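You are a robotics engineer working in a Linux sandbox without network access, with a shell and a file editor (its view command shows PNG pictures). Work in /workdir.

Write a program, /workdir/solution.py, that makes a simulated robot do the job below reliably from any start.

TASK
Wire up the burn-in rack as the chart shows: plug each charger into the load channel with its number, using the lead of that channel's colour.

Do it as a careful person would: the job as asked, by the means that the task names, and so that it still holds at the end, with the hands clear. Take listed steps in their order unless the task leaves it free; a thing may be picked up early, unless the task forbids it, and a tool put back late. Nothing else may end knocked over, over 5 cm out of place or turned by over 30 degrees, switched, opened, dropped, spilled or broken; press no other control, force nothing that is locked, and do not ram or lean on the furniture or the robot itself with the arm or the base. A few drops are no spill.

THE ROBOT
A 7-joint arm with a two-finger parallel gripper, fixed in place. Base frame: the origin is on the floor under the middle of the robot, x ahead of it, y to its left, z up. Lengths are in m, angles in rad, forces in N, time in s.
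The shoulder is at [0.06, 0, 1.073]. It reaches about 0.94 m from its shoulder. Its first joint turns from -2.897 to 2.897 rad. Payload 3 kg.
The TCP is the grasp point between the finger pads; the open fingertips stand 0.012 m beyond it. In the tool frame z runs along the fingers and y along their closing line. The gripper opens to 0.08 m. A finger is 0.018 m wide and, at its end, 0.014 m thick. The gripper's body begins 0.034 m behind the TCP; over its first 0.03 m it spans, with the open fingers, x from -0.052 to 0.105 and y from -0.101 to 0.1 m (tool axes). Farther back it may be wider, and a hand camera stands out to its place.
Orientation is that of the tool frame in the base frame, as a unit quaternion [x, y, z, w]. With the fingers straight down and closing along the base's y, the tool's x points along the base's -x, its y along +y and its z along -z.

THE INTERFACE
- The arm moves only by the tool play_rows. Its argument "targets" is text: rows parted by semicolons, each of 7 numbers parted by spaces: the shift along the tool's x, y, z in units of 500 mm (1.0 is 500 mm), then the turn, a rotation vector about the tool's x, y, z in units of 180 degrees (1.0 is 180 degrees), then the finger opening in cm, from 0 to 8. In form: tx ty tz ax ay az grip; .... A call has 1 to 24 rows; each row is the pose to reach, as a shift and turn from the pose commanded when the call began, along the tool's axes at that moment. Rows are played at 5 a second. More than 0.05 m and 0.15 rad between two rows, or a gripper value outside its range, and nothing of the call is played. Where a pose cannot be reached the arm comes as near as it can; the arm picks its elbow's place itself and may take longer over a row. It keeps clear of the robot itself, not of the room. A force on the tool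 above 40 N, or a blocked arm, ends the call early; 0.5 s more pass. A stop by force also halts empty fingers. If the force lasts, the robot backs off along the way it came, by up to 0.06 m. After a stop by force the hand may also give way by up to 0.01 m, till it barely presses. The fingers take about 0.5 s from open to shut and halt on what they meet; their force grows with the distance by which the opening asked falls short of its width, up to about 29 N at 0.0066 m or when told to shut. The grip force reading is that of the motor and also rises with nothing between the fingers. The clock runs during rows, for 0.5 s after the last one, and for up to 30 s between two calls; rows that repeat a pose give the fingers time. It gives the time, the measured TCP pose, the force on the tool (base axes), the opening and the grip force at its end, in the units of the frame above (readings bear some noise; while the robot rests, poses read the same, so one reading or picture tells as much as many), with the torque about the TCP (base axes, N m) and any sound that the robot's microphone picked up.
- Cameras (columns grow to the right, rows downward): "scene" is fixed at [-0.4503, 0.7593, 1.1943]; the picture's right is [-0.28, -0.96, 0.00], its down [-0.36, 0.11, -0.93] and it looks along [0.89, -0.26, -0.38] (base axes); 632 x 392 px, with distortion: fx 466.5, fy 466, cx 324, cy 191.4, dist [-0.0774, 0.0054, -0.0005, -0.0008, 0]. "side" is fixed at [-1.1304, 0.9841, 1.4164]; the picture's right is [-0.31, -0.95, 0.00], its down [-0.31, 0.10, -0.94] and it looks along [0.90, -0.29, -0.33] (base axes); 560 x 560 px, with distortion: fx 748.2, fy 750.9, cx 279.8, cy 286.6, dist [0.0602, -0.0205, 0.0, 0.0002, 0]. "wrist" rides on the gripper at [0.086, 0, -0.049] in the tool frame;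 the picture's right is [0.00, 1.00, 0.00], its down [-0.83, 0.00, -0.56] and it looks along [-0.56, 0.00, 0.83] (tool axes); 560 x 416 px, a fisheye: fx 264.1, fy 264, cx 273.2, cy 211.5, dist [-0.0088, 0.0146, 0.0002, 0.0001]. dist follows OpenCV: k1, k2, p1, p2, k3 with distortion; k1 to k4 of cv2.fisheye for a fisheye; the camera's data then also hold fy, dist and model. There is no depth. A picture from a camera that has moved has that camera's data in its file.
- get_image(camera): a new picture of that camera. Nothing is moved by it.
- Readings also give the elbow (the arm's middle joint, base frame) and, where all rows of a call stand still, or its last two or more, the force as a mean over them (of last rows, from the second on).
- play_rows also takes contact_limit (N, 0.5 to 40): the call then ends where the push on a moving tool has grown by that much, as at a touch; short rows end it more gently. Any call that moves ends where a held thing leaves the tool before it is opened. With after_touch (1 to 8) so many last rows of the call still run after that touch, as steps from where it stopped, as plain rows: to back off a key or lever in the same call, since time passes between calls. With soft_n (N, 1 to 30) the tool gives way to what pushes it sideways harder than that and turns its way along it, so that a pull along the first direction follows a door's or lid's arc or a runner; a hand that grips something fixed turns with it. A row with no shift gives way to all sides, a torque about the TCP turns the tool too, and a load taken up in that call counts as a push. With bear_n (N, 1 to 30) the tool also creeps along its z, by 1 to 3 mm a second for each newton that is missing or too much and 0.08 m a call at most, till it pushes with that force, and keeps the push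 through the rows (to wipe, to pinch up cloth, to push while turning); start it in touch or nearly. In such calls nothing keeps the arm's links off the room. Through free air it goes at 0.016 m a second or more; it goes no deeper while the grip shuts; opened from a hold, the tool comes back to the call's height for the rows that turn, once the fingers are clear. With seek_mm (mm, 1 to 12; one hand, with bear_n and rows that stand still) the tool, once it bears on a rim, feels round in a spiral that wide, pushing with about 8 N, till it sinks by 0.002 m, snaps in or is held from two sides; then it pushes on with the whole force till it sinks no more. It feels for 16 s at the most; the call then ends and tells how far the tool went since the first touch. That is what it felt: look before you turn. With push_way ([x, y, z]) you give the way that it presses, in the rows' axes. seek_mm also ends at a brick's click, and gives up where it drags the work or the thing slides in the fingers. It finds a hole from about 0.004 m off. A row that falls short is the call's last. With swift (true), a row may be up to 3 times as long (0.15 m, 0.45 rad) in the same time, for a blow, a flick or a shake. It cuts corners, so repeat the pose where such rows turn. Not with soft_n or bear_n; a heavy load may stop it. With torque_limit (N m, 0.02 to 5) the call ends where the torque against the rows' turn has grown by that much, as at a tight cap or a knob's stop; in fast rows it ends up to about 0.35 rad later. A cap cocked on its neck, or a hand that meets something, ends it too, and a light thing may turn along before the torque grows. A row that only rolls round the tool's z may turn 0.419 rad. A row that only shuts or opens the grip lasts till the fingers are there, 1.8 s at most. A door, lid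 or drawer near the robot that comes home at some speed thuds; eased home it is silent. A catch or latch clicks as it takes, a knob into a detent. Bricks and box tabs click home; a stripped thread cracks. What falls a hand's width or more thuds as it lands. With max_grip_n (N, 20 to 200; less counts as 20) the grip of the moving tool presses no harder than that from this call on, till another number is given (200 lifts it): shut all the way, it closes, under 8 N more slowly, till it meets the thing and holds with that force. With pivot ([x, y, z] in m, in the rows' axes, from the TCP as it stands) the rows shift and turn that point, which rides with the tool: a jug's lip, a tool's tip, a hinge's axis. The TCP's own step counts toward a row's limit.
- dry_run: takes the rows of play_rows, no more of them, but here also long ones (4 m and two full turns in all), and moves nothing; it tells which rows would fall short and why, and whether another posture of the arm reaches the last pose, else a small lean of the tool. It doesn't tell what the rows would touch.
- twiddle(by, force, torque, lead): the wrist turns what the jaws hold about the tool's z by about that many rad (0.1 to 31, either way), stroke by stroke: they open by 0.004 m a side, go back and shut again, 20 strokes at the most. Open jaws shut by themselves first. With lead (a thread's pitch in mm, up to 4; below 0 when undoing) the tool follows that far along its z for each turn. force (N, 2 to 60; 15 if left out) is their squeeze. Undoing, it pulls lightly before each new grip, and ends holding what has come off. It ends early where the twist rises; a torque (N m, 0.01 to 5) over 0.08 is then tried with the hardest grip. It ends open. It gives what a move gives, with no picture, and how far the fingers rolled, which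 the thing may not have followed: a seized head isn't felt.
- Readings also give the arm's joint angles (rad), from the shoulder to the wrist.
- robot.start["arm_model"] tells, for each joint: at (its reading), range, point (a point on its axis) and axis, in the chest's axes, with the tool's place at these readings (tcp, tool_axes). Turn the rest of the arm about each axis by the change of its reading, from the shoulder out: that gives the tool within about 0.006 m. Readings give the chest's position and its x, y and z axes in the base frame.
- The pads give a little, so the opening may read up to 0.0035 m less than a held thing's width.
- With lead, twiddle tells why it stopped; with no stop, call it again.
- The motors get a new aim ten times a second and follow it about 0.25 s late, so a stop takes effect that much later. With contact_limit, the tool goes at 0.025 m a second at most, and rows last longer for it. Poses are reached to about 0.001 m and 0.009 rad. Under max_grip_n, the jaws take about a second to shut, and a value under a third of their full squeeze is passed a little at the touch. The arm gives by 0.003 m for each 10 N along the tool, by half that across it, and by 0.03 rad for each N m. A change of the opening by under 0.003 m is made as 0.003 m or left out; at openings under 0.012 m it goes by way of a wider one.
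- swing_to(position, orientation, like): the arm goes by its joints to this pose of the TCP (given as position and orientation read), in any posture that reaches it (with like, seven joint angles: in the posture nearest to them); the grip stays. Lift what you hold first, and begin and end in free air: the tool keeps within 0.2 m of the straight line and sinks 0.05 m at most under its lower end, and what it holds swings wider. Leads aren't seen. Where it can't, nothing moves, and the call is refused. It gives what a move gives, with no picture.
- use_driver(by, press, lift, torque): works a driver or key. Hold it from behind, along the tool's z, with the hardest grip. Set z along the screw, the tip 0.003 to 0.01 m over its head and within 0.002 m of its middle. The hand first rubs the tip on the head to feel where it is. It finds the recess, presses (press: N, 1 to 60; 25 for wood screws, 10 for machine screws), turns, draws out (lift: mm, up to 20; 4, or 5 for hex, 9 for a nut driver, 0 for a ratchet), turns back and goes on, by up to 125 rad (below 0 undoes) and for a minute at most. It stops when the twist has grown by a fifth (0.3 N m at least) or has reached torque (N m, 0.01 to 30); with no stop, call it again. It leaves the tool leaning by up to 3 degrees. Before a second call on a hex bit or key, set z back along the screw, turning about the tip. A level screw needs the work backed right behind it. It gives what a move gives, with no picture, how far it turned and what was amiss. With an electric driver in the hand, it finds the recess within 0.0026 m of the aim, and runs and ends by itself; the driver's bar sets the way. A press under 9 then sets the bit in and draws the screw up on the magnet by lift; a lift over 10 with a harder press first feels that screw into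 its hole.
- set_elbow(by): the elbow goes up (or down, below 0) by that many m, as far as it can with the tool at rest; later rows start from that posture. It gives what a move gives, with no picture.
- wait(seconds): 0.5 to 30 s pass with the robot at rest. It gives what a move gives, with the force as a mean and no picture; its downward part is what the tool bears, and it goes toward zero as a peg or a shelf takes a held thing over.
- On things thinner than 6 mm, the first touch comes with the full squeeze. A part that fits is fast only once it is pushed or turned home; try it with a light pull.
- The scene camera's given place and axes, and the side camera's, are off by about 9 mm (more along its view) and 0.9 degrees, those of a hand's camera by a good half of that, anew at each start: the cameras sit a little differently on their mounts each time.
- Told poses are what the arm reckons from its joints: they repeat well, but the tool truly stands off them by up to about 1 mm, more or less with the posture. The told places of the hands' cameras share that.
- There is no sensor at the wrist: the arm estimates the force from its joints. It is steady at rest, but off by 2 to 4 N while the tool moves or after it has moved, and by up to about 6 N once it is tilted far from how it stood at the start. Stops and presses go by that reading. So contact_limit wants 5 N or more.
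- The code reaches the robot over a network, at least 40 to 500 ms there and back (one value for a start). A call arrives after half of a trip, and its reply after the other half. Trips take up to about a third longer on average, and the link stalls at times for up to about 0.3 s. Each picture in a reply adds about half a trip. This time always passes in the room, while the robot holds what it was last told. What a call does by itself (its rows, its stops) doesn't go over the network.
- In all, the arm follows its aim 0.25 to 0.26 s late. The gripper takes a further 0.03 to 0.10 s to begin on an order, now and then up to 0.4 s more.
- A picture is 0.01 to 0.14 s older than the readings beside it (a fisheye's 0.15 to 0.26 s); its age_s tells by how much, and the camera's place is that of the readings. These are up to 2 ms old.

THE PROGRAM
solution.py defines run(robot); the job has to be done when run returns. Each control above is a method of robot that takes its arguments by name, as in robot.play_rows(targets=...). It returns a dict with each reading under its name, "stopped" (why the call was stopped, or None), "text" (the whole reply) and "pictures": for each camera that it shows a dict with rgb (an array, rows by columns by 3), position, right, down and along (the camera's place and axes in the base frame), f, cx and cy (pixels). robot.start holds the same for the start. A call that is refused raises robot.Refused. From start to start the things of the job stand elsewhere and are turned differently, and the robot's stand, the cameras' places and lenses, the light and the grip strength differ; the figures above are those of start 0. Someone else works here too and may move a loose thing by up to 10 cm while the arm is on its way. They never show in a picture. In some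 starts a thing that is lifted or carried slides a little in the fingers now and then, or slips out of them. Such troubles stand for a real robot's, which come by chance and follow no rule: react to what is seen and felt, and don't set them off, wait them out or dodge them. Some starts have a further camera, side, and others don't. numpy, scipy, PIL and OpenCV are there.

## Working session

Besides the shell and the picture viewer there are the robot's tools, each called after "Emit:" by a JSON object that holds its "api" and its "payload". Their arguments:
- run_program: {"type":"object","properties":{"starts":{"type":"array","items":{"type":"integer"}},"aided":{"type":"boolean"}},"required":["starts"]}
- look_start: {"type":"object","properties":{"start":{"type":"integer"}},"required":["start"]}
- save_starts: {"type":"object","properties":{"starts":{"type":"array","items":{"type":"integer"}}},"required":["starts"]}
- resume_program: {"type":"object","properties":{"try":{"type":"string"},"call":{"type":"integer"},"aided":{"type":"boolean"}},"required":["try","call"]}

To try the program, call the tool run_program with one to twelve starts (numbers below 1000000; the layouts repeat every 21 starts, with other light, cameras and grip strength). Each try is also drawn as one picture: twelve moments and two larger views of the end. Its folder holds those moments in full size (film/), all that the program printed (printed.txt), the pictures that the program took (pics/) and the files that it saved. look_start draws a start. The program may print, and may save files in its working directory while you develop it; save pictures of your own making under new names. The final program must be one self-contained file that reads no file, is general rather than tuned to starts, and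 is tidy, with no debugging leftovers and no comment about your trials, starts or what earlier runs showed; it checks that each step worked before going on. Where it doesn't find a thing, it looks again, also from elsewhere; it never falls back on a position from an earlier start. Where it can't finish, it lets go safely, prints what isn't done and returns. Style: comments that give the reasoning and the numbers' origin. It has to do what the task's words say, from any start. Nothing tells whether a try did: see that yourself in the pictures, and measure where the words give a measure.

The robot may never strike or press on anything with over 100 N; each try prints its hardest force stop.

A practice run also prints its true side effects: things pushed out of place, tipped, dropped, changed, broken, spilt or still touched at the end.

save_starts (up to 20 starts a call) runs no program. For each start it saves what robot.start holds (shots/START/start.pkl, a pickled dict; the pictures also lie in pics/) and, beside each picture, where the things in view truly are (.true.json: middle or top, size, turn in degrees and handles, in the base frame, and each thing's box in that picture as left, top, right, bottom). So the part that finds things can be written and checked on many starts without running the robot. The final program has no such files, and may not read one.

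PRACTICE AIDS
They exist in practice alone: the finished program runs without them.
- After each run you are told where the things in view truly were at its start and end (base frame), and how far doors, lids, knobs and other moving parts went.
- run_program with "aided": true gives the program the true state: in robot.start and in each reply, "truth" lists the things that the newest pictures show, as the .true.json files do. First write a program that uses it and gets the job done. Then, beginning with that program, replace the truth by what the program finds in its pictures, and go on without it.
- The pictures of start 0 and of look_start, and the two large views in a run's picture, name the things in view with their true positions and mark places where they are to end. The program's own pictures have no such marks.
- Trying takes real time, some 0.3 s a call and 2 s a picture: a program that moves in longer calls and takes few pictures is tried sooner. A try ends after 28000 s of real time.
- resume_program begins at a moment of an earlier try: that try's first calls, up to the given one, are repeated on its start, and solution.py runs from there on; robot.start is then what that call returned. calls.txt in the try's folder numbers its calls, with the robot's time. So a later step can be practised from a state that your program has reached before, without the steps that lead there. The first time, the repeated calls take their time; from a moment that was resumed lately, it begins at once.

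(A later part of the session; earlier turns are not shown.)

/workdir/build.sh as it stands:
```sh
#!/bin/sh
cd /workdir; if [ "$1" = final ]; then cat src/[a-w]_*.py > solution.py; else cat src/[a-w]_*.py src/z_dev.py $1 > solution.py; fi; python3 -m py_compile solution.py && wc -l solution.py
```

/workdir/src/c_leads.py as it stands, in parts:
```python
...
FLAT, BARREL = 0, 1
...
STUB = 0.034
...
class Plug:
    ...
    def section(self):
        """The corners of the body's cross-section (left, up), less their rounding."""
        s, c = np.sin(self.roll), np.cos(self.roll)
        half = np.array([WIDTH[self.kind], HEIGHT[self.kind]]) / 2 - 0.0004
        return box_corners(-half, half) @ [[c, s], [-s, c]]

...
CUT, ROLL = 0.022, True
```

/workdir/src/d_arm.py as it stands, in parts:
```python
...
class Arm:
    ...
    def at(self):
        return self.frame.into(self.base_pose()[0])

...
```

```bash
cd /workdir; cat src/c_leads.py src/d_arm.py
```

```text
# ---------------------------------------------------------------- finding the leads

FLAT, BARREL = 0, 1
KINDS = ("flat", "barrel")
WHITE, BLACK, BARE, UNSEEN = 5, 7, 8, 9
CORD, LUMP = 1, 2
# A plug's body is 28 mm long, with 10 mm of metal in front and a 10 mm sleeve behind.
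BODY_HALF, METAL, SLEEVE = 0.014, 0.010, 0.010
STUB = 0.034
WIDTH, HEIGHT = (0.016, 0.011), (0.009, 0.011)
# The six hues as multiples of the table's colour beside them, which takes out cast and exposure.
HUES = {0: (1.47, 0.50, 0.44), 1: (1.86, 1.44, 0.34), 2: (0.52, 1.08, 0.63),
        3: (0.49, 0.73, 1.37), 4: (1.85, 0.94, 0.41), 6: (1.02, 0.62, 1.24)}


def disc(size):
    return cv2.getStructuringElement(cv2.MORPH_ELLIPSE, (size, size))


class Plug:
    """A plug's pose: the middle of its body, its heading, its pitch (tip up is positive) and its roll."""

    def __init__(self, channel, kind, at, heading, pitch=0.0, roll=0.0):
        self.channel, self.kind, self.at = channel, kind, np.array(at, float)
        self.heading, self.pitch, self.roll, self.misfit = heading, pitch, roll, 0.0

    @property
    def axes(self):
        """Rows, before the roll: along, to the left, up."""
        ahead = level(self.heading)
        along = ahead * np.cos(self.pitch) + UP * np.sin(self.pitch)
        left = np.array([-ahead[1], ahead[0], 0])
        return np.array([along, left, UP * np.cos(self.pitch) - ahead * np.sin(self.pitch)])

    @property
    def section(self):
        """The corners of the body's cross-section (left, up), less their rounding."""
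        s, c = np.sin(self.roll), np.cos(self.roll)
        half = np.array([WIDTH[self.kind], HEIGHT[self.kind]]) / 2 - 0.0004
        return box_corners(-half, half) @ [[c, s], [-s, c]]

    def parts(self):
        """Corner points of the body, of the sleeve with a stub of cord, and of the metal."""
        w, t = WIDTH[self.kind] / 2, HEIGHT[self.kind] / 2
        section = self.section + np.sign(self.section) * (0.0004, 0)
        # The lower edges lie in shade; a white plug's sides are as dull as the table nearly to the top.
        section[:, 1] = np.maximum(section[:, 1], t - 0.004 if self.channel == WHITE else 0.001 - t)
        body = np.array([(along, *corner) for along in (-BODY_HALF, BODY_HALF) for corner in section])
        sleeve = np.r_[box_corners((-BODY_HALF, -0.003, -0.002), (-BODY_HALF, 0.003, 0.002)),
                       box_corners((-STUB, -0.0018, -0.001), (-STUB, 0.0018, 0.001))]
        metal = box_corners((BODY_HALF, 0.001 - w, -t), (BODY_HALF + METAL, w - 0.001, 0.003))
        return [self.at + part @ self.axes for part in (body, sleeve, metal)]


class Sheet:
    """A picture redrawn on the table's plane in 1 mm cells, each with the lead whose colour it has."""

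    CELL, H = 0.001, 0.005
    # The part of the plane that is looked at: the table's front and both sides of the bank.
    LOW, HIGH = np.array([-0.5, -0.27]), np.array([0.5, 0.16])

    def __init__(self, view, middle, reach):
        self.eye = view.at
        self.low = np.clip(middle[:2] - reach, self.LOW, self.HIGH - 0.1)
        high = np.clip(middle[:2] + reach, self.LOW + 0.1, self.HIGH)
        grid = plane(np.arange(self.low[0], high[0], self.CELL), np.arange(self.low[1], high[1], self.CELL), self.H)
        self.grid = grid[..., :2].astype(np.float32)
        rgb, seen = view.sample(grid)
        for box in FIXTURES:
            box = box_corners(*box + np.array([[-0.004], [0.004]]) * (1, 1, 0))
            box[:, 2] = np.minimum(box[:, 2], self.eye[2] - 0.02)
            hidden = cv2.convexHull(self.cells(self.cast(box)).astype(np.int32))
            seen &= cv2.fillConvexPoly(np.ones(seen.shape, np.uint8), hidden, 0) > 0
        self.label, self.share = self.classify(*self.over_table(rgb, seen))
        # The shadow at the foot of a fixture is as dark as the black lead.
        for low, high in FIXTURES:
            foot = ((grid > low - 0.016) & (grid < high + 0.016)).all(-1) & (self.label == BLACK)
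            self.label[foot], self.share[foot] = UNSEEN, 0
        self.owners = np.where((self.share > 0.5) | (self.label == UNSEEN), self.label, BARE).astype(np.uint8)

    @staticmethod
    def over_table(rgb, seen):
        """Each cell's colour as a multiple of the bare table's around it, and which cells are table."""
        def spread(image, cells):
            small = cv2.resize(image, None, fx=0.25, fy=0.25, interpolation=cv2.INTER_AREA)
            return cv2.resize(cv2.GaussianBlur(small, (0, 0), cells / 4), seen.shape[::-1])

        rgb = cv2.GaussianBlur(rgb.astype(np.float32), (0, 0), 0.6) + 1
        table = np.median(rgb[seen][::7], 0) if seen.any() else np.float32(100)
        for limit, cells in ((0.45, 36), (0.3, 16)):
            odd = np.uint8(abs(np.log(rgb / table)).max(-1) > limit)
            weight = np.float32(seen & (cv2.dilate(odd * seen, disc(11)) == 0)) + np.float32(1e-4)
            table = spread(rgb * weight[..., None], cells) / spread(weight, cells)[..., None]
        # An odd patch wider than two plugs side by side is the floor or the tray.
        floor = cv2.morphologyEx(odd | ~seen, cv2.MORPH_OPEN, np.ones((41, 41), np.uint8))
        return rgb / table, seen & (floor == 0)

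    @staticmethod
    def classify(ratio, seen):
        """For each cell the likeliest lead, and how much of the cell that lead fills (0 to 1)."""
        light = ratio.mean(-1)
        tint = (ratio - light[..., None]) / (light[..., None] + 0.1)
        hues = np.float32(list(HUES.values()))
        hues = (hues - hues.mean(1)[:, None]) / (hues.mean(1)[:, None] + 0.1)
        size = np.linalg.norm(hues, axis=1)
        along = tint @ (hues / size[:, None]).T
        best = along.argmax(-1)
        label = np.uint8(list(HUES))[best]
        share = np.clip((along.max(-1) / size[best] - 0.45) / 0.4 + 0.5, 0, 1)
        # White is 1.8 times as bright as the table. Black is 0.25 to 0.55 times as bright, and its gloss
        # is a little redder than the table; shadows keep the table's tint and mostly stay above 0.6.
        dark = light - 2 * np.clip(ratio[..., 0] - ratio[..., 1], 0, 0.05)
        for grey, fill in ((WHITE, (light - 1.3) / 0.4 + 0.5), (BLACK, (0.56 - dark) / 0.2 + 0.5)):
            wins = (share < 0.5) & (fill > share)
            label[wins], share[wins] = grey, np.minimum(fill, 1)[wins]
        label[share <= 0], label[~seen] = BARE, UNSEEN
        return label, share.astype(np.float32)

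    def cast(self, points):
        """Where points appear on the sheet."""
        span = points - self.eye
        return (self.eye + span * ((self.H - self.eye[2]) / span[..., 2])[..., None])[..., :2]

    def cells(self, points):
        return (np.asarray(points)[..., :2] - self.low) / self.CELL

    def lookup(self, image, points, outside):
        q = self.cells(points).astype(np.float32).reshape(1, -1, 2)
        return cv2.remap(image, q, None, cv2.INTER_NEAREST, borderValue=outside).reshape(np.shape(points)[:-1])

    def evidence(self, channel):
        """How much of each cell is this lead's, and whether that is known: another lead may hide it.
        Dark cells count as known, since most of them are shadows."""
        return self.share * (self.label == channel), np.isin(self.owners, (channel, BARE, BLACK))

    def outside(self, plug, grid):
        """The distance of cells from the plug's outline (negative inside), and from its metal's."""
        gaps = []
        for part in plug.parts():
            hull = cv2.convexHull(self.cast(part).astype(np.float32))[:, 0]
            normals = (np.roll(hull, -1, 0) - hull)[:, ::-1] * np.float32([1, -1])
            normals /= np.linalg.norm(normals, axis=1)[:, None] + 1e-12
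            gaps.append((grid @ normals.T - (hull * normals).sum(1)).max(-1))
        return np.minimum(gaps[0], gaps[1]), gaps[2]

    def candidates(self, channel, kinds):
        """Rough poses of either plug on each patch of the colour that is thicker than a cord."""
        share, known = self.evidence(channel)
        vote = cv2.blur((2 * share - 1) * known, (2, 2)).astype(np.float32)
        vote = cv2.copyMakeBorder(vote, 80, 80, 80, 80, cv2.BORDER_CONSTANT, value=0)
        _, _, stats, middles = cv2.connectedComponentsWithStats(np.uint8(cv2.blur(share, (9, 9)) > 0.75))
        offsets = plane(np.arange(-20, 21), np.arange(-20, 21), 0)[..., :2] * 2 * self.CELL
        found = []
        for i in np.argsort(-stats[1:, 4])[:4] + 1:
            if not 12 < stats[i, 4] < 2000:
                continue
            col, row = np.rint(middles[i]).astype(int)
            window = vote[row + 16:row + 145:2, col + 16:col + 145:2]
            for kind in kinds:
                middle, scores = np.r_[self.grid[row, col], HEIGHT[kind] / 2], []
                headings = np.arange(30) * 2 * np.pi / 30
                for heading in headings:
                    gap = self.outside(Plug(channel, kind, middle, heading), middle[:2] + offsets)[0]
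                    template = np.interp(gap, (-0.001, 0.001, 0.003, 0.004), (1, -0.5, -0.5, 0))
                    scores.append(cv2.matchTemplate(window, np.float32(template), cv2.TM_CCORR) / abs(template).sum())
                scores = np.array(scores)
                for _ in range(2):  # a patch can be two plugs that touch
                    j, y, x = np.unravel_index(scores.argmax(), scores.shape)
                    if scores[j, y, x] > 0.4:
                        found.append(Plug(channel, kind, middle + np.array([x - 12, y - 12, 0]) * 2 * self.CELL,
                                          headings[j]))
                    scores[:, max(y - 4, 0):y + 5, max(x - 4, 0):x + 5] = -1
        return found

    def plugs(self, channel, kinds=(FLAT, BARREL)):
        """The lead's plugs that show on this sheet, by kind: the choice with the least misfit in all.
        Good fits come to 0.04 to 0.15; a plug that is left out counts as 0.3."""
        fits = [fit_plug([self], rough) for rough in self.candidates(channel, kinds)]
        choices = [[None] + [plug for plug in fits if plug.kind == kind] for kind in kinds]
        best = min((pair for pair in itertools.product(*choices)
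                    if len(pair) < 2 or None in pair or np.linalg.norm(pair[0].at - pair[1].at) > 0.011),
                   key=lambda pair: sum(plug.misfit if plug else 0.3 for plug in pair))
        return {plug.kind: plug for plug in best if plug}

    def trace(self, plug, length):
        """Points 3 mm apart along the cord behind a plug, each with its heading toward the plug. Where
        another lead lies over the cord, the trace goes straight on."""
        share = cv2.GaussianBlur(self.evidence(plug.channel)[0], (0, 0), 1.5)
        at, heading = plug.at - level(plug.heading) * (BODY_HALF + SLEEVE), plug.heading
        turns, trail, lost = np.linspace(-0.6, 0.6, 25), [], 0
        while len(trail) * 0.003 < length and lost < 3:
            rays = np.array([at - np.outer(np.arange(3, 13) * 0.001, level(heading + turn)) for turn in turns])
            heading += 0.6 * turns[(self.lookup(share, rays, 0).mean(1) - 0.15 * abs(turns)).argmax()]
            at = at - 0.003 * level(heading)
            lost = lost + 1 if self.lookup(self.owners, at, UNSEEN) in (BARE, UNSEEN) else 0
            trail.append((at, heading))
        return trail[:len(trail) - lost]

    def clutter(self, plug=None):
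        """What lies on each cell, apart from the given plug: nothing (0), a CORD or a LUMP."""
        owners = self.owners.copy()
        if plug:
            owners[np.minimum(*self.outside(plug, self.grid)) < 0.002] = BARE
        bodies = sum(cv2.morphologyEx(np.uint8(owners == channel), cv2.MORPH_OPEN, disc(8)) for channel in range(8))
        # Near a plug's body even thin things stand high: they are its sleeve or its metal.
        return np.uint8(owners < BARE) * (CORD + (cv2.dilate(bodies, disc(19)) > 0)).astype(np.uint8)


def fit_plug(sheets, rough):
    """Fit the plug's outline to the sheets. Two sheets from different places also give its height and
    pitch, for it may rest on a cord. The misfit is the wrong area as a share of the outline's."""
    samples = []
    for sheet in sheets:
        share, known = sheet.evidence(rough.channel)
        col, row = np.rint(sheet.cells(rough.at)).astype(int)
        window = np.s_[max(row - 48, 0):max(row + 49, 0), max(col - 48, 0):max(col + 49, 0)]
        gap, metal_gap = sheet.outside(rough, sheet.grid[window])
        # The cord tells front from back, so the lane ahead of the plug counts too.
        reverse = Plug(rough.channel, rough.kind, rough.at, rough.heading + np.pi)
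        near = (gap < 0.005) | (sheet.outside(reverse, sheet.grid[window])[0] < 0.002)
        if rough.channel in (WHITE, BLACK):  # the metal often mirrors something as bright or dark as these
            near &= (metal_gap > 0) | (gap < -0.002)
        if len(sheets) > 1:  # the cord behind the sleeve bends up or down, which isn't the plug's pitch
            near &= (sheet.grid[window] - sheet.cast(rough.at)) @ level(rough.heading)[:2] > -CUT
        near &= known[window]
        samples.append((sheet.grid[window][near], share[window][near]))
    # Steps in u, n and heading; in height and pitch; in roll. Its cord can hold a barrel plug on edge.
    steps = np.array([0.001, 0.001, 0.04, 0.001, 0.04, 0.15])
    free = np.array([True] * 3 + [len(sheets) > 1] * 2 + [rough.kind == BARREL and ROLL])

    def posed(x):
        change = np.zeros(6)
        change[free] = x * steps[free]
        plug = Plug(rough.channel, rough.kind, rough.at + (*change[:2], 0), wrap(rough.heading + change[2]),
                    change[4], change[5] + 0.3 * free[5])
        plug.at[2] = plug.section[:, 1].max() + 0.0004 + change[3]
        return plug

    def fills(x):
        return [np.clip(0.5 - sheet.outside(posed(x), grid)[0] / 0.0025, 0, 1)
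                for sheet, (grid, _) in zip(sheets, samples)]

    def misses(x):
        return np.concatenate([fill - share for fill, (_, share) in zip(fills(x), samples)] + [0.3 * x])

    x = least_squares(lambda y: misses(y - 10), np.full(free.sum(), 10.0), diff_step=0.005, max_nfev=12,
                      xtol=1e-3).x - 10
    plug = posed(x)
    wrong, shown = (misses(x)[:-len(x)] ** 2).sum(), sum(fill.sum() for fill in fills(x))
    whole = len(sheets) * (2 * BODY_HALF * WIDTH[plug.kind] + 0.00005) / Sheet.CELL ** 2
    plug.misfit = (wrong + 0.7 * max(whole - shown, 0)) / max(shown, whole)
    return plug


CUT, ROLL = 0.022, True
# ---------------------------------------------------------------- the arm

class Arm:
    """Moves and pictures in the bank's frame."""

    def __init__(self, robot):
        self.robot, self.reading = robot, robot.start
        self.frame, self.mount = BASE, np.zeros(6)
        self.grip = 0.08
        self.heard = ""
        model = robot.start["arm_model"]
        self.shoulder = np.array(robot.start["chest position"]) + model["point"][0]
        self.wrist_range = model["range"][6]
        self.precise = None

    def base_pose(self):
        if self.precise is not None:
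            return self.precise
        return np.array(self.reading["position"]), Rotation.from_quat(self.reading["orientation"]).as_matrix()

    @property
    def at(self):
        return self.frame.into(self.base_pose()[0])

    @property
    def axes(self):
        return self.frame.axes.T @ self.base_pose()[1]

    @property
    def tilt(self):
        return np.arctan2(-self.axes[2, 0], -self.axes[2, 2])

    @property
    def heading(self):
        """With as many full turns as the last joint's reading shows."""
        across = self.axes[:, 1]
        near = self.azimuth(self.at) - self.reading["joint angles"][6]
        return near + wrap(np.arctan2(-across[1], -across[0]) - near)

    @property
    def width(self):
        return self.reading["grip_width"]

    @property
    def force(self):
        return np.array(self.reading.get("mean force") or self.reading["wrist_force"]) @ self.frame.axes

    def azimuth(self, at):
        """The heading from the shoulder to a point. The last joint reads about azimuth less heading."""
        u, n, _ = at - self.frame.into(self.shoulder)
        return np.arctan2(-u, n)

    def heading_range(self, at, margin=0.3):
        return self.azimuth(at) - self.wrist_range[1] + margin, self.azimuth(at) - self.wrist_range[0] - margin

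    def unwound(self, at, heading):
        """The heading with the number of full turns that suits the last joint."""
        middle = np.mean(self.heading_range(at))
        return middle + wrap(heading - middle)

    def stretch(self, at, heading, tilt):
        """How far the wrist's centre would be from the shoulder; 0.719 is the arm's whole length. That
        centre lies 0.2068 behind the TCP and 0.088 off the tool's axis (from the arm's model)."""
        axis = tool_axes(heading, tilt)[:, 2]
        span = self.frame.into(self.shoulder) - (np.asarray(at) - 0.2068 * axis)
        along = span @ axis
        return np.hypot(np.linalg.norm(span - along * axis) - 0.088, along)

    def play(self, poses, **options):
        """Play (place, axes, opening) rows. They are reckoned from the measured pose, so playing the
        same pose again takes out what is left of an error."""
        at, axes = self.at, self.axes
        rows = [np.r_[(p - at) @ axes / 0.5, Rotation.from_matrix(axes.T @ r).as_rotvec() / np.pi, grip * 100]
                for p, r, grip in poses]
        self.reading = self.robot.play_rows(targets=";".join(" ".join("%.5f" % v for v in row) for row in rows),
                                            **options)
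        self.precise = None
        self.heard += " ".join(line for line in self.reading["text"].split("\n") if line.startswith("heard"))
        return not self.reading["stopped"]

    def move(self, *stations, step=0.04, hold=0, grip=None, **options):
        """Go through (place, heading, tilt) stations in straight lines. False if it was stopped."""
        self.grip = self.grip if grip is None else grip
        last, poses = np.r_[self.at, self.heading, self.tilt], []
        for at, heading, tilt in stations:
            goal = np.r_[at, heading, tilt]
            count = int(max(np.linalg.norm((goal - last)[:3]) / step, np.linalg.norm((goal - last)[3:]) / 0.125)) + 1
            poses += [(p[:3], tool_axes(*p[3:]), self.grip) for p in np.linspace(last, goal, count + 1)[1:]]
            last = goal
        poses += poses[-1:] * hold
        return all(self.play(poses[i:i + 24], **options) for i in range(0, len(poses), 24))

    def shift(self, by, rows=1, hold=0, grip=None, **options):
        """Move by a vector without turning."""
        self.grip = self.grip if grip is None else grip
        return self.play([(self.at + np.asarray(by) * min(i / rows, 1), self.axes, self.grip)
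                          for i in range(1, rows + hold + 1)], **options)

    def look(self):
        picture = self.robot.get_image(camera="wrist")["pictures"]["wrist"]
        view = View(picture, self.width, self.mount).place(self.frame, self.mount)
        self.precise = view.tool_pose()
        return view

    def within_reach(self, at, heading, tilt):
        """The station, brought toward the shoulder and into the last joint's range as far as need be."""
        at = np.array(at, float)
        inward = (self.frame.into(self.shoulder) - at) * (1, 1, 0)
        while self.stretch(at, heading, tilt) > 0.69:
            at += 0.01 * inward / np.linalg.norm(inward)
        return at, np.clip(self.unwound(at, heading), *self.heading_range(at)), tilt

    def view_from(self, at, heading=0.0, tilt=0.0):
        """A picture from there, or from as near to there as the arm reaches. It is taken at rest, since
        the hand camera's pictures are up to 0.26 s old."""
        self.move(self.within_reach(at, heading, tilt), hold=2)
        return self.look()
```

```bash
cd /workdir; cat src/e_survey.py src/f_grip.py
```

```text
# ---------------------------------------------------------------- the survey

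# Place, heading and tilt of the survey's pictures. The turned ones show the camera's sideways error,
# the tilted ones its error in height; the hand stays at least 4 cm off the rack in all of them.
SURVEY = (((-0.2, -0.08, 0.18), 0.0, 0.1), ((-0.13, 0.02, 0.15), 0.0, 0.45), ((-0.08, -0.06, 0.15), 0.9, 0.0),
          ((0.0, -0.08, 0.2), 0.0, -0.3), ((0.0, -0.06, 0.08), 0.0, 0.0), ((0.08, -0.06, 0.15), -0.9, 0.0),
          ((0.13, 0.02, 0.15), 0.0, 0.45), ((0.2, -0.08, 0.18), 0.0, 0.0))
OVERVIEW = (0.0, -0.15, 0.31)


def approach_bank(arm, rough):
    """Look down at where the bank is thought to be, till the hand camera agrees. Gives its frame or None."""
    for _ in range(3):
        arm.frame = rough
        score, found = spot_bank(arm.view_from(OVERVIEW))
        if score < 1.5:
            return None
        if np.linalg.norm(found.origin - rough.origin) < 0.05 and abs(wrap(found.yaw - rough.yaw)) < 0.2:
            return found
        rough = found
    return None


def bank_guesses(arm):
    """Rough frames of the bank: from the start's pictures, then from a sweep of the hand round the robot."""
    spots = [spot_bank(View(picture)) for picture in arm.robot.start["pictures"].values()]
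    yield from (frame for score, frame in sorted(spots, key=lambda spot: -spot[0]) if score > 1.0)
    for yaw in (0.8, 0.0, -0.8, -1.6, 1.6):
        arm.frame = Frame(0, 0, TABLE_Z, yaw)
        score, frame = spot_bank(arm.view_from((0, 0.42, 0.4), 0.0, 0.35))
        if score > 1.0:
            yield frame


def survey(arm):
    """Find the rack and measure it. Afterwards the arm works in the bank's frame."""
    for guess in bank_guesses(arm):
        rough = approach_bank(arm, guess)
        if rough is None:
            continue
        arm.frame, rack = rough, Rack(rough)
        views = [arm.view_from(*station) for station in SURVEY]
        if rack.fit(views):
            arm.frame, arm.mount = rack.frame, rack.mount
            return rack
        arm.move((OVERVIEW, 0, 0))
    raise Trouble("the rack wasn't found")


# ---------------------------------------------------------------- choosing a grip

FINGER_HALF, FINGER_THICK, FINGER_TIP = 0.009, 0.014, 0.012
CORD_THICK = 0.0036
# Of the arm's 0.719 m, so that the elbow isn't quite straight.
FULL_STRETCH = 0.708
# The last joint is planned to stay this far from its ends.
WRIST_MARGIN = 0.12
# The upright of the rack with the chart on it.
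UPRIGHT = np.array([(-0.3, 0.15, 0), (0.3, 0.35, 0.36)])


def hand_outline(opening):
    """Points on the underside of the hand, in the tool frame: the robot's data, narrowed by touching."""
    palm = [(x, y, z) for x, z in ((-0.018, -0.035), (0.018, -0.035), (-0.03, -0.05), (0.03, -0.05))
            for y in np.linspace(-0.101, 0.101, 21)]
    bulge = [(-0.052, y, -0.04) for y in np.linspace(-0.04, 0.04, 5)]
    camera = [(x, y, z) for x, z in ((0.075, -0.045), (0.095, -0.048), (0.105, -0.058)) for y in (-0.025, 0, 0.025)]
    fingers = [(x, side * (opening / 2 + y), z) for x in (-0.01, 0.01) for side in (-1, 1)
               for y, z in ((0, FINGER_TIP), (FINGER_THICK, FINGER_TIP), (0.017, -0.01), (0.034, -0.03))]
    return np.array(palm + bulge + camera + fingers)


def under_fingers(at, heading, inner, outer):
    """A point for each square millimetre under both fingers, from inner to outer off the middle."""
    side = np.arange(inner, outer, 0.001)
    along, across = np.meshgrid(np.linspace(-0.01, 0.01, 21), np.r_[side, -side])
    return at + along[..., None] * level(heading) + across[..., None] * level(heading + np.pi / 2)


class Grip:
    """Where the hand shuts: over a point of the table, with the fingertips at the height floor."""

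    def __init__(self, over, heading, tilt, opening, floor, cost):
        tips = FINGER_TIP * np.cos(tilt) + FINGER_HALF * abs(np.sin(tilt))
        self.at = over * (1, 1, 0) - level(heading) * FINGER_TIP * np.sin(tilt) + UP * (floor + tips)
        self.heading, self.tilt, self.opening, self.floor, self.cost = heading, tilt, opening, floor, cost

    def station(self, rise=0.0):
        return self.at + UP * rise, self.heading, self.tilt


def plug_grips(sheet, plug):
    """Grips on a plug's body for which the fingers find room."""
    clutter, width = sheet.clutter(plug), WIDTH[plug.kind]
    for slide, yaw, gap in itertools.product((0, -0.003, 0.003, -0.006), (0, -0.18, 0.18, -0.36, 0.36), (0.006, 0.0025)):
        # Jaws that are set askew turn the plug into line as they shut.
        over, heading = plug.at + slide * level(plug.heading), plug.heading + yaw
        opening = width / np.cos(yaw) + 2 * FINGER_HALF * abs(np.tan(yaw)) + 2 * gap
        below = sheet.lookup(clutter, under_fingers(over, heading, width / 2, opening / 2 + FINGER_THICK + 0.001), 0)
        if (below == LUMP).sum() > 8:
            continue
        cords = (below == CORD).sum() > 8
        floor = max(CORD_THICK + 0.0002 if cords else 0.001, plug.at[2] - HEIGHT[plug.kind] / 2)
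        cost = abs(slide) * 100 + abs(yaw) * 3 + 0.5 * (gap < 0.004) + 0.5 * cords
        for tilt in np.arange(0, 0.51, 0.1):
            yield Grip(over, heading, tilt, opening, floor, cost)


def cord_grips(sheet, plug):
    """Grips on the cord behind a plug, where nothing else lies under the fingers."""
    clutter, opening = sheet.clutter(), 0.012
    for i, (over, heading) in list(enumerate(sheet.trace(plug, 0.11)))[4::2]:
        below = sheet.lookup(clutter, under_fingers(over, heading, 0.0045, opening / 2 + FINGER_THICK + 0.001), 0)
        between = sheet.lookup(sheet.owners, under_fingers(over, heading, 0, 0.002), BARE)
        if (below > 0).sum() < 12 and (between == plug.channel).mean() > 0.5:
            for tilt in np.arange(0, 0.51, 0.1):
                yield Grip(over, heading, tilt, opening, 0.0004, 0.05 * i)
```

```bash
cd /workdir; cat src/g_job.py; cat src/z_dev.py; cat mkres.py
```

```text
# ---------------------------------------------------------------- the job

# At TRAVEL_H the fingertips pass over the wired cords; at HANG_H a whole lead hangs clear of the table.
TRAVEL_H, HOVER_H, HANG_H = 0.14, 0.085, 0.33
# A plug's middle is this far before the face when its tip is 4 mm off, and when it is home.
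POISED, HOME = 0.028, 0.016
# What the opening reads on either plug: the pads give 0.9 mm.
HELD_WIDTH = (0.0151, 0.0101)
# The push builds up by this much per metre of commanded travel across the tool (measured on a plug).
STIFFNESS = 2900.0


def in_loop(at, channel):
    """Whether a plug there would be hemmed in by this channel's cord, which ends as a loop 0.045 to
    either side of its socket and 0.085 out from the bank; the rest is room for the fingers."""
    return -0.075 < at[0] - CHANNEL_U[channel] < 0.06 and at[1] > -0.105


def nearest(sheets, at):
    return min(sheets, key=lambda sheet: abs(sheet.eye[0] - at[0]))


class Job:
    def __init__(self, arm, rack):
        self.arm, self.rack = arm, rack
        self.seated = np.zeros((8, 2), bool)
        self.failures = np.zeros(8, int)
        self.sheets = []
        # The held plug: its middle in the tool frame, and the hand's tilt that makes it level.
        self.offset, self.level_tilt = np.zeros(3), 0.0

    # -------- places

    def mouth(self, channel, kind):
        """The middle of the port or socket, and the heading into it."""
        if kind == FLAT:
            return self.rack.chargers.out((CHANNEL_U[channel], 0, PORT_H)), self.rack.chargers.yaw - np.pi / 2
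        return np.array([CHANNEL_U[channel], 0, SOCKET_H]), 0.0

    def hand_fits(self, grip):
        """Whether the hand keeps 4 mm off the rack and the seated barrel plugs. All of these stand on
        the table, so the way straight down is then clear as well."""
        points = grip.at + hand_outline(grip.opening) @ tool_axes(grip.heading, grip.tilt).T
        barrels = [((u - 0.006, -0.045, 0), (u + 0.006, 0, 0.037)) for u in CHANNEL_U[self.seated[:, BARREL]]]
        boxes = np.array([*FIXTURES, UPRIGHT, *barrels])[:, :, None]
        return np.maximum(boxes[:, 0] - points, points - boxes[:, 1]).max(-1).min() > 0.004

    def best_grip(self, grips, plug, to_insert):
        """The cheapest grip that the arm can take, and, to_insert, can also bring to the plug's port."""
        arm, options = self.arm, []
        mouth, way = self.mouth(plug.channel, plug.kind)
        for grip in grips:
            tilt = grip.tilt - plug.pitch
            if to_insert and arm.stretch(mouth - level(way) * HOME + UP * 0.01, way, tilt) > FULL_STRETCH:
                continue
            grip.heading = arm.unwound(grip.at, grip.heading)
            low, high = arm.heading_range(grip.at, WRIST_MARGIN)
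            if low < grip.heading < high and arm.stretch(*grip.station()) < FULL_STRETCH:
                # A little tilt keeps the palm off the rack; none gives the most grip on a plug.
                grip.cost += 2 * abs(tilt - (0.1 if plug.kind == FLAT else 0.0))
                options.append(grip)
        return next((grip for grip in sorted(options, key=lambda grip: grip.cost) if self.hand_fits(grip)), None)

    def free_spot(self, plug):
        """A place near the plug where it can lie, pointing at the rack, with room for the fingers."""
        maps = {sheet: sheet.clutter() for sheet in self.sheets}

        def cost(spot):
            sheet = nearest(self.sheets, spot)
            around = under_fingers(spot, 0.0, 0, 0.028) + np.array([-0.014, 0.0, 0.014])[:, None, None, None] * AHEAD
            below = sheet.lookup(maps[sheet], around, 0)
            own = sheet.lookup(sheet.owners, around, BARE) == plug.channel
            return (np.linalg.norm(spot - plug.at) * 10 + (below == LUMP).mean() * 30
                    + ((below == CORD) & ~own).mean() * 8)

        spots = plane(plug.at[0] + np.arange(-0.12, 0.121, 0.01), np.arange(-0.17, -0.055, 0.01), 0.005).reshape(-1, 3)
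        return min((spot for spot in spots if np.linalg.norm(spot - plug.at) > 0.04 and abs(spot[0]) < 0.42),
                   key=lambda spot: cost(spot) + 5 * any(in_loop(spot + 0.02 * AHEAD, k) for k in range(8))
                   + 100 * max(self.arm.stretch(spot + UP * 0.01, 0.0, 0.3) - 0.69, 0))

    # -------- looking

    def travel(self, at, heading=0.0, tilt=0.0):
        """Go up, across and down, so as not to sweep through cords."""
        arm = self.arm
        height = max(TRAVEL_H, min(arm.at[2], at[2]))
        stations = [(arm.at * (1, 1, 0) + UP * height, arm.heading, arm.tilt)] if arm.at[2] < height - 0.01 else []
        stations += [(at * (1, 1, 0) + UP * height, heading, tilt)] if at[2] < height else []
        if not arm.move(*stations, (at, heading, tilt), hold=2):
            raise Trouble("the hand was stopped on its way")

    def sheet_from(self, station, middle, reach):
        self.travel(*station)
        return Sheet(self.arm.look(), middle, reach)

    def scan(self):
        """Look over the whole table. Gives the loose plugs, each from the view most nearly above it."""
        places = np.array([-0.33, -0.11, 0.11, 0.33]) * (1 if self.arm.at[0] < 0 else -1)
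        # After failures the places differ, so that a misleading view isn't repeated.
        places = places + 0.03 * np.sin(2 * self.failures.sum())
        self.arm.grip, self.sheets, found = 0.03, [], {}
        for u in places:
            sheet = self.sheet_from(self.arm.within_reach((u, -0.12, 0.17), 0.0, 0.0), np.array([u, 0]), (0.18, 0.3))
            self.sheets.append(sheet)
            for channel in np.flatnonzero(~self.seated.all(1)):
                for kind, plug in sheet.plugs(channel, self.loose(channel)).items():
                    found.setdefault((channel, kind), []).append((plug.misfit + abs(plug.at[0] - sheet.eye[0]), plug))
        return {key: min(seen, key=lambda entry: entry[0])[1] for key, seen in found.items()}

    def loose(self, channel):
        return tuple(kind for kind in (FLAT, BARREL) if not self.seated[channel, kind])

    def look_for(self, channel, kind, near):
        """A view from beside the place; with the one from above it also shows the plug's height."""
        for side in (1, -1):
            u = near[0] - side * np.copysign(0.07, near[0]) * (-1) ** self.failures[channel]
            station = self.arm.within_reach((u, min(near[1] + 0.06, -0.06), 0.15), 0.0, 0.0)
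            sheet = self.sheet_from(station, near, 0.15)
            plug = sheet.plugs(channel, self.loose(channel)).get(kind)
            if plug:
                return sheet, plug
        raise Trouble("the plug isn't in sight")

    def look_down(self, grip, plug):
        """A view from over the grip, and the plug as it lies now."""
        self.arm.grip = 0.03
        sheet = self.sheet_from(grip.station(HOVER_H - grip.at[2]), plug.at, 0.13)
        return sheet, sheet.plugs(plug.channel, self.loose(plug.channel)).get(plug.kind)

    # -------- handling

    def carry(self, *stations, **options):
        if not self.arm.move(*stations, **options):
            raise Trouble("the move was stopped: " + str(self.arm.reading["stopped"]))

    def lower(self, station):
        """Go down to a station, the last 14 mm (more than a plug is high) gently. Gives the miss."""
        arm, (at, heading, tilt) = self.arm, station
        self.carry((at + UP * 0.014, heading, tilt), step=0.03, hold=1)
        free = arm.force[2]
        arm.move(station, step=0.002, hold=1, contact_limit=12)
        miss = np.linalg.norm(arm.at - at)
        if arm.force[2] - free > 5:  # the arm gives 0.3 mm per newton along the tool
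            arm.shift(UP * (arm.force[2] - free - 2) * 0.0003)
        return miss

    def shut_on(self, grip, width):
        arm = self.arm
        arm.grip = grip.opening
        if self.lower(grip.station()) > 0.0035:
            raise Trouble("the fingers didn't get down")
        arm.shift(np.zeros(3), hold=2, grip=0.0)
        if abs(arm.width - width) > 0.0013:
            raise Trouble("the fingers shut to %.4f m" % arm.width)

    def release(self, rise=0.06):
        arm = self.arm
        arm.shift(np.zeros(3), hold=2, grip=min(arm.width + 0.011, 0.03))
        arm.shift(UP * rise, rows=3)

    def take(self, channel, kind, near, to_insert=True):
        """Grip a loose plug. One that can't be gripped as it lies is brought to a better place first."""
        for _ in range(5):
            beside, plug = self.look_for(channel, kind, near)
            grip = self.best_grip(plug_grips(beside, plug), plug, to_insert)
            if grip:
                above, now = self.look_down(grip, plug)
                if not now or np.linalg.norm(now.at - plug.at) > 0.008:
                    near = (now or plug).at
                    continue
                plug = fit_plug([beside, above], now)
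                grip = self.best_grip(plug_grips(above, plug), plug, to_insert)
            if grip:
                self.shut_on(grip, HELD_WIDTH[kind])
                self.offset = (plug.at - self.arm.at) @ self.arm.axes * (1, 0, 1)
                self.level_tilt = self.arm.tilt - plug.pitch
                return plug
            near = self.drag(beside, plug)
        raise Trouble("the plug can't be gripped")

    def drag(self, sheet, plug):
        """Pinch the cord behind a plug and draw the plug to a free spot. Gives that spot."""
        arm = self.arm
        grip = self.best_grip(cord_grips(sheet, plug), plug, False)
        if grip:
            sheet, now = self.look_down(grip, plug)
            grip = now and self.best_grip(cord_grips(sheet, now), now, False)
        if not grip:
            raise Trouble("neither the plug nor its cord can be gripped")
        self.shut_on(grip, CORD_THICK - 0.0009)
        if plug.kind == FLAT:
            spot, heading = self.free_spot(plug), 0.0
            goal = spot - AHEAD * np.linalg.norm((plug.at - grip.at)[:2])
            goal[1], goal[2] = max(goal[1], -0.22), grip.at[2]
        else:
            heading, goal = grip.heading, grip.at + (np.copysign(0.04, -plug.at[0]), 0.03, 0)
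            spot = plug.at + goal - grip.at
        self.carry(grip.station(0.015), (goal + UP * 0.015, heading, grip.tilt), step=0.012)
        self.lower((goal + UP * CORD_THICK, heading, grip.tilt))
        self.release()
        return spot

    def put_down(self, spot, heading):
        """Lay the held plug level on the table, or on a cord that may be there."""
        arm, tilt = self.arm, self.level_tilt
        at = spot * (1, 1, 0) + UP * 0.008 - tool_axes(heading, tilt) @ self.offset
        height = UP * max(arm.at[2], 0.04)
        self.carry((arm.at * (1, 1, 0) + height, arm.heading, arm.tilt), (at * (1, 1, 0) + height, heading, tilt),
                   step=0.015)
        self.lower((at, heading, tilt))
        self.release()

    def push_home(self, channel, kind):
        """Bring the held plug before its port and push it in. True if it snapped home."""
        arm, (mouth, heading) = self.arm, self.mouth(channel, kind)
        way, tilt = level(heading), self.level_tilt
        poised = (mouth - way * POISED - tool_axes(heading, tilt) @ self.offset, heading, tilt)
        self.carry((poised[0] - way * 0.012, heading, tilt), poised, step=0.02, hold=2)
        self.carry(poised, hold=2)
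        free, arm.heard = arm.force @ way, ""

        def depth():
            return (arm.at - poised[0]) @ way - (POISED - HOME)

        def ease():
            arm.shift(-way * max(free - arm.force @ way - 4, 0) / STIFFNESS, hold=1)

        # It takes about 14 N; the rows go 7 mm beyond home, for the arm gives way by that much.
        arm.shift(way * (POISED - HOME + 0.007), rows=22, hold=2, contact_limit=24)
        for radius in (4, 8):
            if "snap" in arm.heard:
                break
            ease()
            arm.shift(-way * 0.002, hold=1)
            arm.shift(np.zeros(3), hold=5, bear_n=22, seek_mm=radius, push_way=list(way @ arm.axes))
        ease()
        return "snap" in arm.heard

    def plug_flat(self, channel, near):
        """The lead is lifted till it hangs free, and set down along its channel: the barrel plug lands
        near the table's edge, pointing away from the bank, with the cord over the bank behind it."""
        arm, plug = self.arm, self.take(channel, FLAT, near)
        (u, face, _), tilt = self.mouth(channel, FLAT)[0], self.level_tilt
        self.carry((arm.at + UP * 0.03, arm.heading, arm.tilt),
                   arm.within_reach((plug.at[0], -0.13, HANG_H), 0.0, tilt), step=0.025)
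        self.carry(((CHANNEL_U[channel], -0.15, HANG_H), 0.0, tilt), step=0.025, hold=3)
        self.carry(((CHANNEL_U[channel], -0.13, 0.26), 0.0, tilt), ((u, face - 0.065, 0.13), 0.0, tilt), step=0.02)
        if not self.push_home(channel, FLAT):
            self.carry((arm.at - AHEAD * 0.05, 0.0, tilt), ((u, -0.06, TRAVEL_H), 0.0, tilt), step=0.015)
            self.put_down(self.free_spot(Plug(channel, FLAT, (u, -0.05, 0), 0.0)), 0.0)
            raise Trouble("the flat plug didn't go in")
        self.seated[channel, FLAT] = True
        self.release()

    def plug_barrel(self, channel, near):
        """The plug is turned round well above the table, so that the cord falls into a loop."""
        arm, plug = self.arm, self.take(channel, BARREL, near)
        u, tilt, heading = CHANNEL_U[channel], self.level_tilt, arm.heading
        self.carry((arm.at + UP * 0.02, heading, arm.tilt), ((u, -0.12, 0.11), heading, tilt), step=0.025)
        self.carry(((u, -0.06, 0.11), 0.0, tilt))
        if not self.push_home(channel, BARREL):
            self.carry((arm.at - AHEAD * 0.03, 0.0, tilt), ((u, -0.06, 0.11), 0.0, tilt), step=0.015)
            self.put_down(plug.at + AHEAD * 0.02, heading)
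            raise Trouble("the barrel plug didn't go in")
        self.seated[channel, BARREL] = True
        self.release()

    # -------- the order of work

    def awkwardness(self, plug, plugs):
        """What speaks against taking this flat plug now: cords across its lead, or no room to grip it."""
        sheet, crossed = nearest(self.sheets, plug.at), set()
        for end in (plugs.get((plug.channel, kind)) for kind in (FLAT, BARREL)):
            trail = sheet.trace(end, 0.135) if end else []
            owners = [int(sheet.lookup(sheet.owners, at, BARE)) for at, _ in trail]
            crossed |= {owner for owner in owners if owner < BARE and owner != plug.channel}
        gripped = self.best_grip(plug_grips(sheet, plug), plug, True)
        return 4 * len(crossed) + (gripped.cost if gripped else 6) + 5 * self.failures[plug.channel]

    def next_step(self):
        """Wire the channel that is easiest now, or clear a flat plug out of its way."""
        plugs = self.scan()
        for channel, kind in plugs:
            if kind == BARREL and self.seated[channel, FLAT]:
                return channel, lambda: self.plug_barrel(channel, plugs[channel, BARREL].at)
        flats = {channel: plug for (channel, kind), plug in plugs.items() if kind == FLAT}
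        if not flats:
            raise Trouble("no loose plug is in sight")
        costs = {channel: self.awkwardness(plug, plugs) for channel, plug in flats.items()}
        in_way = {channel: [other for other in flats if other != channel and self.failures[other] < 3
                            and in_loop(flats[other].at, channel)] for channel in flats}
        channel = min(flats, key=lambda k: costs[k] + sum(5 + costs[other] for other in in_way[k]))
        if in_way[channel]:
            other = min(in_way[channel], key=costs.get)
            return other, lambda: self.move_aside(flats[other])
        return channel, lambda: self.wire(channel, flats[channel].at)

    def move_aside(self, plug):
        plug = self.take(plug.channel, FLAT, plug.at, to_insert=False)
        self.put_down(self.free_spot(plug), 0.0)

    def wire(self, channel, near):
        self.plug_flat(channel, near)
        if not self.seated[channel, BARREL]:
            self.plug_barrel(channel, np.array([CHANNEL_U[channel] + 0.02, -0.19, 0]))

    def let_go(self):
        if self.arm.grip == 0:
            self.release()

    def work(self):
        while not self.seated.all() and self.failures.sum() < 6:
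            channel = slice(None)
            try:
                channel, step = self.next_step()
                step()
            except Trouble as trouble:
                print("trouble with", channel, trouble)
                self.failures[channel] += 1
                self.let_go()
        self.travel(np.array(OVERVIEW))


def run(robot):
    arm = Arm(robot)
    job = Job(arm, survey(arm))
    job.work()
    for channel, kind in np.argwhere(~job.seated):
        print("Not done: the %s lead's %s plug" % (COLOURS[channel], KINDS[kind]))


import pickle, builtins, time
LOG = open('log.txt', 'w')
def fmt(x):
    if isinstance(x, np.ndarray): return np.round(x, 4).tolist()
    if isinstance(x, (float, np.floating)): return round(float(x), 4)
    if isinstance(x, np.integer): return int(x)
    if isinstance(x, Plug): return 'P(%s %s %s h%.2f p%.2f m%.2f)' % (COLOURS[x.channel], KINDS[x.kind], fmt(x.at), x.heading, x.pitch, x.misfit)
    if isinstance(x, Grip): return 'G(%s h%.2f t%.2f o%.4f f%.4f c%.2f)' % (fmt(x.at), x.heading, x.tilt, x.opening, x.floor, x.cost)
    if isinstance(x, Sheet): return 'S'
    if isinstance(x, (tuple, list)): return [fmt(y) for y in x]
    if isinstance(x, dict): return {str(fmt(k)): fmt(v) for k, v in x.items()}
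    if hasattr(x, '__next__') or callable(x): return '-'
    return x
RACK = [None]; DEPTH = [0]; ARM = [None]; COUNT = [0]; TRUTH = [None]; CALLS = [0]
def log(*a):
    builtins.print('  ' * DEPTH[0], *[fmt(x) for x in a], file=LOG, flush=True)
def look(self):
    r = self.robot.get_image(camera="wrist"); CALLS[0] += 1
    view = View(r["pictures"]["wrist"], self.width, self.mount).place(self.frame, self.mount)
    self.precise = view.tool_pose(); ARM[0] = self
    pic = dict(view.picture); pic['rgb'] = None
    pic['rgb'] = cv2.imencode('.png', view.rgb)[1]
    pickle.dump(dict(picture=pic, width=self.width, frame=(*self.frame.origin, self.frame.yaw), chargers=tuple(RACK[0].values[10:]) if RACK[0] else (0,0.1,0,np.pi/2), mount=self.mount, truth=r.get('truth'), at=self.at, time=self.reading['time']), open('w%03d.pkl' % COUNT[0], 'wb'))
    view.index = COUNT[0]; TRUTH[0] = r.get('truth'); log('look w%03d' % COUNT[0], self.at, 't', self.reading['time'])
    COUNT[0] += 1
    return view
Arm.look = look
SKIP = ('time','position','orientation','wrist_force','mean force','ft_torque','grip_width','finger_force','joint angles','elbow','chest position','chest axes',"joints allow a turn about the tool's z of")
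_play = Arm.play
def play(self, poses, **o):
    r = _play(self, poses, **o); CALLS[0] += 1
    ex = [l[:170] for l in self.reading['text'].split('\n') if l.split(':')[0] not in SKIP]
    log('#%d' % CALLS[0], 't%.0f' % self.reading['time'], len(poses), 'at', (self.at * 1000).round(1), 'miss %.1f' % (1000 * np.linalg.norm(self.at - poses[-1][0])), 'h%.2f t%.2f q7 %.2f' % (self.heading, self.tilt, self.reading['joint angles'][6]), 'F', self.force.round(1), 'w', self.width, {k: v for k, v in o.items() if k != 'push_way'} or '', *ex)
    return r
Arm.play = play
def traced(cls, name, result=True):
    f = getattr(cls, name)
    def g(self, *a, **k):
        log('>', name, *[x for x in a if not isinstance(x, dict)], k or ''); DEPTH[0] += 1
        try: r = f(self, *a, **k)
        except Trouble as t: DEPTH[0] -= 1; log('! TROUBLE', name, t); raise
        DEPTH[0] -= 1
        if r is not None and result: log('<', name, r)
        if name == 'take' and TRUTH[0]:
            for t in TRUTH[0]:
                if t['name'] == '%s %s plug' % (COLOURS[r.channel], KINDS[r.kind]):
                    log('  TRUE err', ((r.at - self.arm.frame.into(t['centre'])) @ r.axes.T * 1000).round(1), 'pitch', r.pitch, np.radians(90 - t['tilt']), 'offset', self.offset)
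        return r
    setattr(cls, name, g)
for n in 'best_grip free_spot scan look_for look_down shut_on take drag put_down push_home plug_flat plug_barrel awkwardness move_aside let_go check relay unplug'.split():
    if hasattr(Job, n): traced(Job, n)
_survey = survey
def survey(arm):
    RACK[0] = _survey(arm); log('rack', RACK[0].values, RACK[0].miss, RACK[0].count); return RACK[0]
_run = run
def run(robot):
    t = time.time()
    try: _run(robot)
    finally: builtins.print('sim %.0f real %.0f cpu %.0f' % (ARM[0].reading['time'], time.time() - t, time.process_time()))
# mkres.py rundir body.py : builds solution.py that restores the survey of that run and then runs body
import sys,pickle,glob,subprocess,numpy as np,re
d=pickle.load(open(sorted(glob.glob(sys.argv[1]+'/w*.pkl'))[-1],'rb'))
s=int(sys.argv[1].split('start')[1])
st=pickle.load(open(f'shots/{s%21}/start.pkl','rb'))
ch=d.get('chargers',(0,0.1,0,np.pi/2))
open('/tmp/x_res.py','w').write(f'''
def run(robot):
    robot.start.setdefault('arm_model', {dict(range=st['arm_model']['range'],point=st['arm_model']['point'])!r})
    robot.start.setdefault('chest position', {st['chest position']!r})
    arm = Arm(robot); ARM[0] = arm
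    rack = Rack(Frame(*{[float(x) for x in d['frame']]})); rack.adopt(np.array({[float(x) for x in (*d['mount'],*d['frame'],*ch)]}))
    arm.frame, arm.mount = rack.frame, rack.mount
    job = Job(arm, rack); RACK[0] = rack
    arm.grip = 0.0 if arm.reading['finger_force'] > 10 else arm.width
'''+''.join('    '+l for l in open(sys.argv[2])))
subprocess.run(['./build.sh','/tmp/x_res.py'])
```

```bash
cd /workdir; python3 - <<'E'
import re
s=open('src/c_leads.py').read()
s=s.replace("STUB = 0.034\n","")
s=s.replace("-STUB, -0.0018","-0.034, -0.0018").replace("(-STUB, 0.0018","(-0.034, 0.0018")
s=s.replace("> -CUT\n","> -0.022\n").replace("rough.kind == BARREL and ROLL","rough.kind == BARREL")
s=s.replace("\n\nCUT, ROLL = 0.022, True\n","\n\n")
s=s.replace("""        plug.at[2] = plug.section[:, 1].max() + 0.0004 + change[3]
""","""        plug.at[2] = plug.section[:, 1].max() + 0.0004 + max(change[3], -0.001)
""")
open('src/c_leads.py','w').write(s)
E
tail -5 src/c_leads.py; ./build.sh; cat t9.py; cat t18.py; cat dev.py; ls runs
```

```text
    whole = len(sheets) * (2 * BODY_HALF * WIDTH[plug.kind] + 0.00005) / Sheet.CELL ** 2
    plug.misfit = (wrong + 0.7 * max(whole - shown, 0)) / max(shown, whole)
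    return plug


1197 solution.py
exec(open('dev.py').read())
if __name__=='__main__':
  ims=[];E=[]
  for s in map(int,sys.argv[1:]):
    V=views(s)[:4]; T=truths(s,V[0].frame); best={}; t0=time.time(); row=[]
    for v in V[::-1]:
        sh=Sheet(v,np.array([v.at[0],-0.05]),np.array([.18,.25])); ps=[]
        for c in range(8):
            for k,p in sh.plugs(c).items():
                ps.append(p); p.cost=p.misfit+abs(p.at[0]-v.at[0])
                if (c,k) not in best or p.cost<best[c,k].cost: best[c,k]=p
        im=draw(sh,ps)
        for p in ps:
            for at,h in sh.trace(p,0.14): x,y=sh.cells(at).astype(int); cv2.circle(im,(x,im.shape[0]-1-y),0,(255,255,0),1)
        row.append(im)
    ims.append(np.hstack(row))
    print(s,'n',len(best),'missing',[(c,k) for c in range(8) for k in (0,1) if (c,k) not in best],'misfit',' '.join('%.2f'%best[k].misfit for k in sorted(best)),'t %.1f'%(time.time()-t0))
    for k,(at,h) in T.items():
        if k in best:
            e=(best[k].at-at)@best[k].axes.T*1000; E.append([e[0],e[1],np.degrees(wrap(best[k].heading-h))])
            if abs(e[:2]).max()>3 or abs(E[-1][2])>7: print('   bad',k,np.round(E[-1],1))
  print(np.mean(E,0),np.std(E,0)); mont(ims[:3],1,'v/a%s.png'%sys.argv[1])
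exec(open('dev.py').read())
import re
def pairs(pattern):
    out=[]
    for d in sorted(glob.glob(pattern)):
        looks=[]
        L=open(d+'/log.txt').read().split('\n')
        for i,l in enumerate(L):
            m=re.search(r'look w(\d+)',l)
            if m: looks.append(int(m.group(1)))
            m=re.search(r"< look_down \['S', 'P\((\w+) (\w+) (\[.*?\])",l)
            if m:
                w=[re.search(r' w (0\.\d+)',x) for x in L[i:i+7]]; w=[x.group(1) for x in w if x]
                out.append((d,looks[-2],looks[-1],COLOURS.index(m.group(1)),KINDS.index(m.group(2)),np.array(eval(m.group(3))),w[-1] if w else ''))
    return out
if __name__=='__main__':
  data=[]
  for d,a,b,c,k,at,w in pairs(sys.argv[1]):
    V=[loadv(f'{d}/w{i:03d}.pkl') for i in (a,b)]
    t=[t for t in V[1].truth or [] if t['name']=='%s %s plug'%(COLOURS[c],KINDS[k])]
    data.append((d,[Sheet(v,at,0.1) for v in V],c,k,V[0].frame.into(t[0]['centre']) if t else None,t[0] if t else None,w,V[0].frame))
  for CUT,ROLL in ((1,False),(1,True),(0.022,True),(0.018,True)):
    E={0:[],1:[]}; print('==',CUT,ROLL)
    for d,S,c,k,at,t,w,fr in data:
        p1=S[1].plugs(c,(k,)).get(k)
        p=fit_plug(S,p1)
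        if t is not None:
            h=np.radians(t['yaw']+90)-fr.yaw; tp=np.radians(90-t['tilt'])*np.sign(np.cos(h-p.heading))
            E[k].append([*((p.at-at)@p.axes.T*1000),p.pitch,tp,p.misfit])
        if CUT==0.022 and k==1: print(d[-8:],COLOURS[c],w,'h %.1f pitch %.2f roll %.2f (%.2f) misfit %.2f (%.2f)'%(p.at[2]*1000,p.pitch,p.roll,p1.roll,p.misfit,p1.misfit),np.round(E[k][-1],2) if t else '',t and t['foot_top_z'])
    for k in E: print(k,np.mean(E[k],0).round(3),np.std(E[k],0).round(3))
import numpy as np, cv2, pickle, glob, os, sys, time
os.chdir('/workdir')
for f in sorted(glob.glob('src/[a-w]_*.py')): exec(compile(open(f).read(), f, 'exec'))
from mont import mont
def loadv(f, frame=None, mount=None):
    d = pickle.load(open(f, 'rb')); p = d['picture']; p['rgb'] = cv2.imdecode(p['rgb'], 1)
    v = View(p, d['width'], d['mount'] if mount is None else mount); v.frame = frame or Frame(*d['frame']); v.mount = d['mount'] if mount is None else mount
    v.place(v.frame, v.mount); v.truth = d['truth']; v.meta = d; v.name = f; v.index=int(f[-7:-4]); return v
def log(*a): print(*[np.round(x, 4).tolist() if isinstance(x, np.ndarray) else round(float(x), 4) if isinstance(x, (float, np.floating)) else x for x in a])

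def rundir(s): return sorted(glob.glob(f'runs/01[234]_start{s}'))[-1]
def views(s): return [loadv(f) for f in sorted(glob.glob(rundir(s)+'/w*.pkl'))[-9:]]
def ortho(V,res=0.0015,ur=(-0.52,0.5),nr=(-0.3,0.03),h=0.003):
    G=plane(np.arange(*ur,res),np.arange(nr[1],nr[0],-res),h); out=np.zeros(G.shape,np.uint8); best=np.full(G.shape[:2],9.)
    for v in V:
        im,seen=v.sample(G); d=np.linalg.norm(G-v.at,axis=-1)**2/v.at[2]; m=seen&(d<best); out[m]=im[m]; best[m]=d[m]
    return out[:,:,::-1].copy()
import json
PAL=np.uint8([(40,40,220),(0,220,240),(60,180,40),(230,90,30),(0,130,255),(255,255,255),(200,40,150),(0,0,0),(150,150,150),(90,70,70)])
def draw(sh,plugs=(),sc=1):
    im=PAL[sh.owners]
    for p in plugs:
        q=sh.cells(p.at+np.array([[-1,-1],[1,-1],[1.6,0],[1,1],[-1,1]])*(BODY_HALF,WIDTH[p.kind]/2)@p.axes[:2])
        cv2.polylines(im,[np.rint(q).astype(np.int32)],True,(255,255,0) if p.kind==0 else (255,0,255),1)
        cv2.putText(im,'',(0,0),0,.3,(0,0,0))
    return im[::-1].copy()
def truths(s,fr):
    tr=json.load(open(glob.glob(f'shots/{s}/pics/*scene*.true.json')[0]))['things']; out={}
    for t in tr:
        w=t['name'].split()
        if w[-1]=='plug':
            h=np.radians(t['yaw']+90)-fr.yaw; out[COLOURS.index(w[0]),KINDS.index(w[1])]=(fr.into(t['centre']),h)
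    return out
003_start0
004_start0
005_start0
006_start0
007_start0
008_start0
009_start0
010_start0
011_start0
011_start1
011_start18
011_start20
012_start0
012_start1
012_start18
012_start20
013_start10
013_start11
013_start12
013_start13
013_start2
013_start3
013_start4
013_start5
013_start6
013_start7
013_start8
013_start9
014_start14
014_start15
014_start16
014_start17
014_start19
015_start0
016_start0
016_start14
016_start2
016_start5
017_start0
018_start14
019_start2
```

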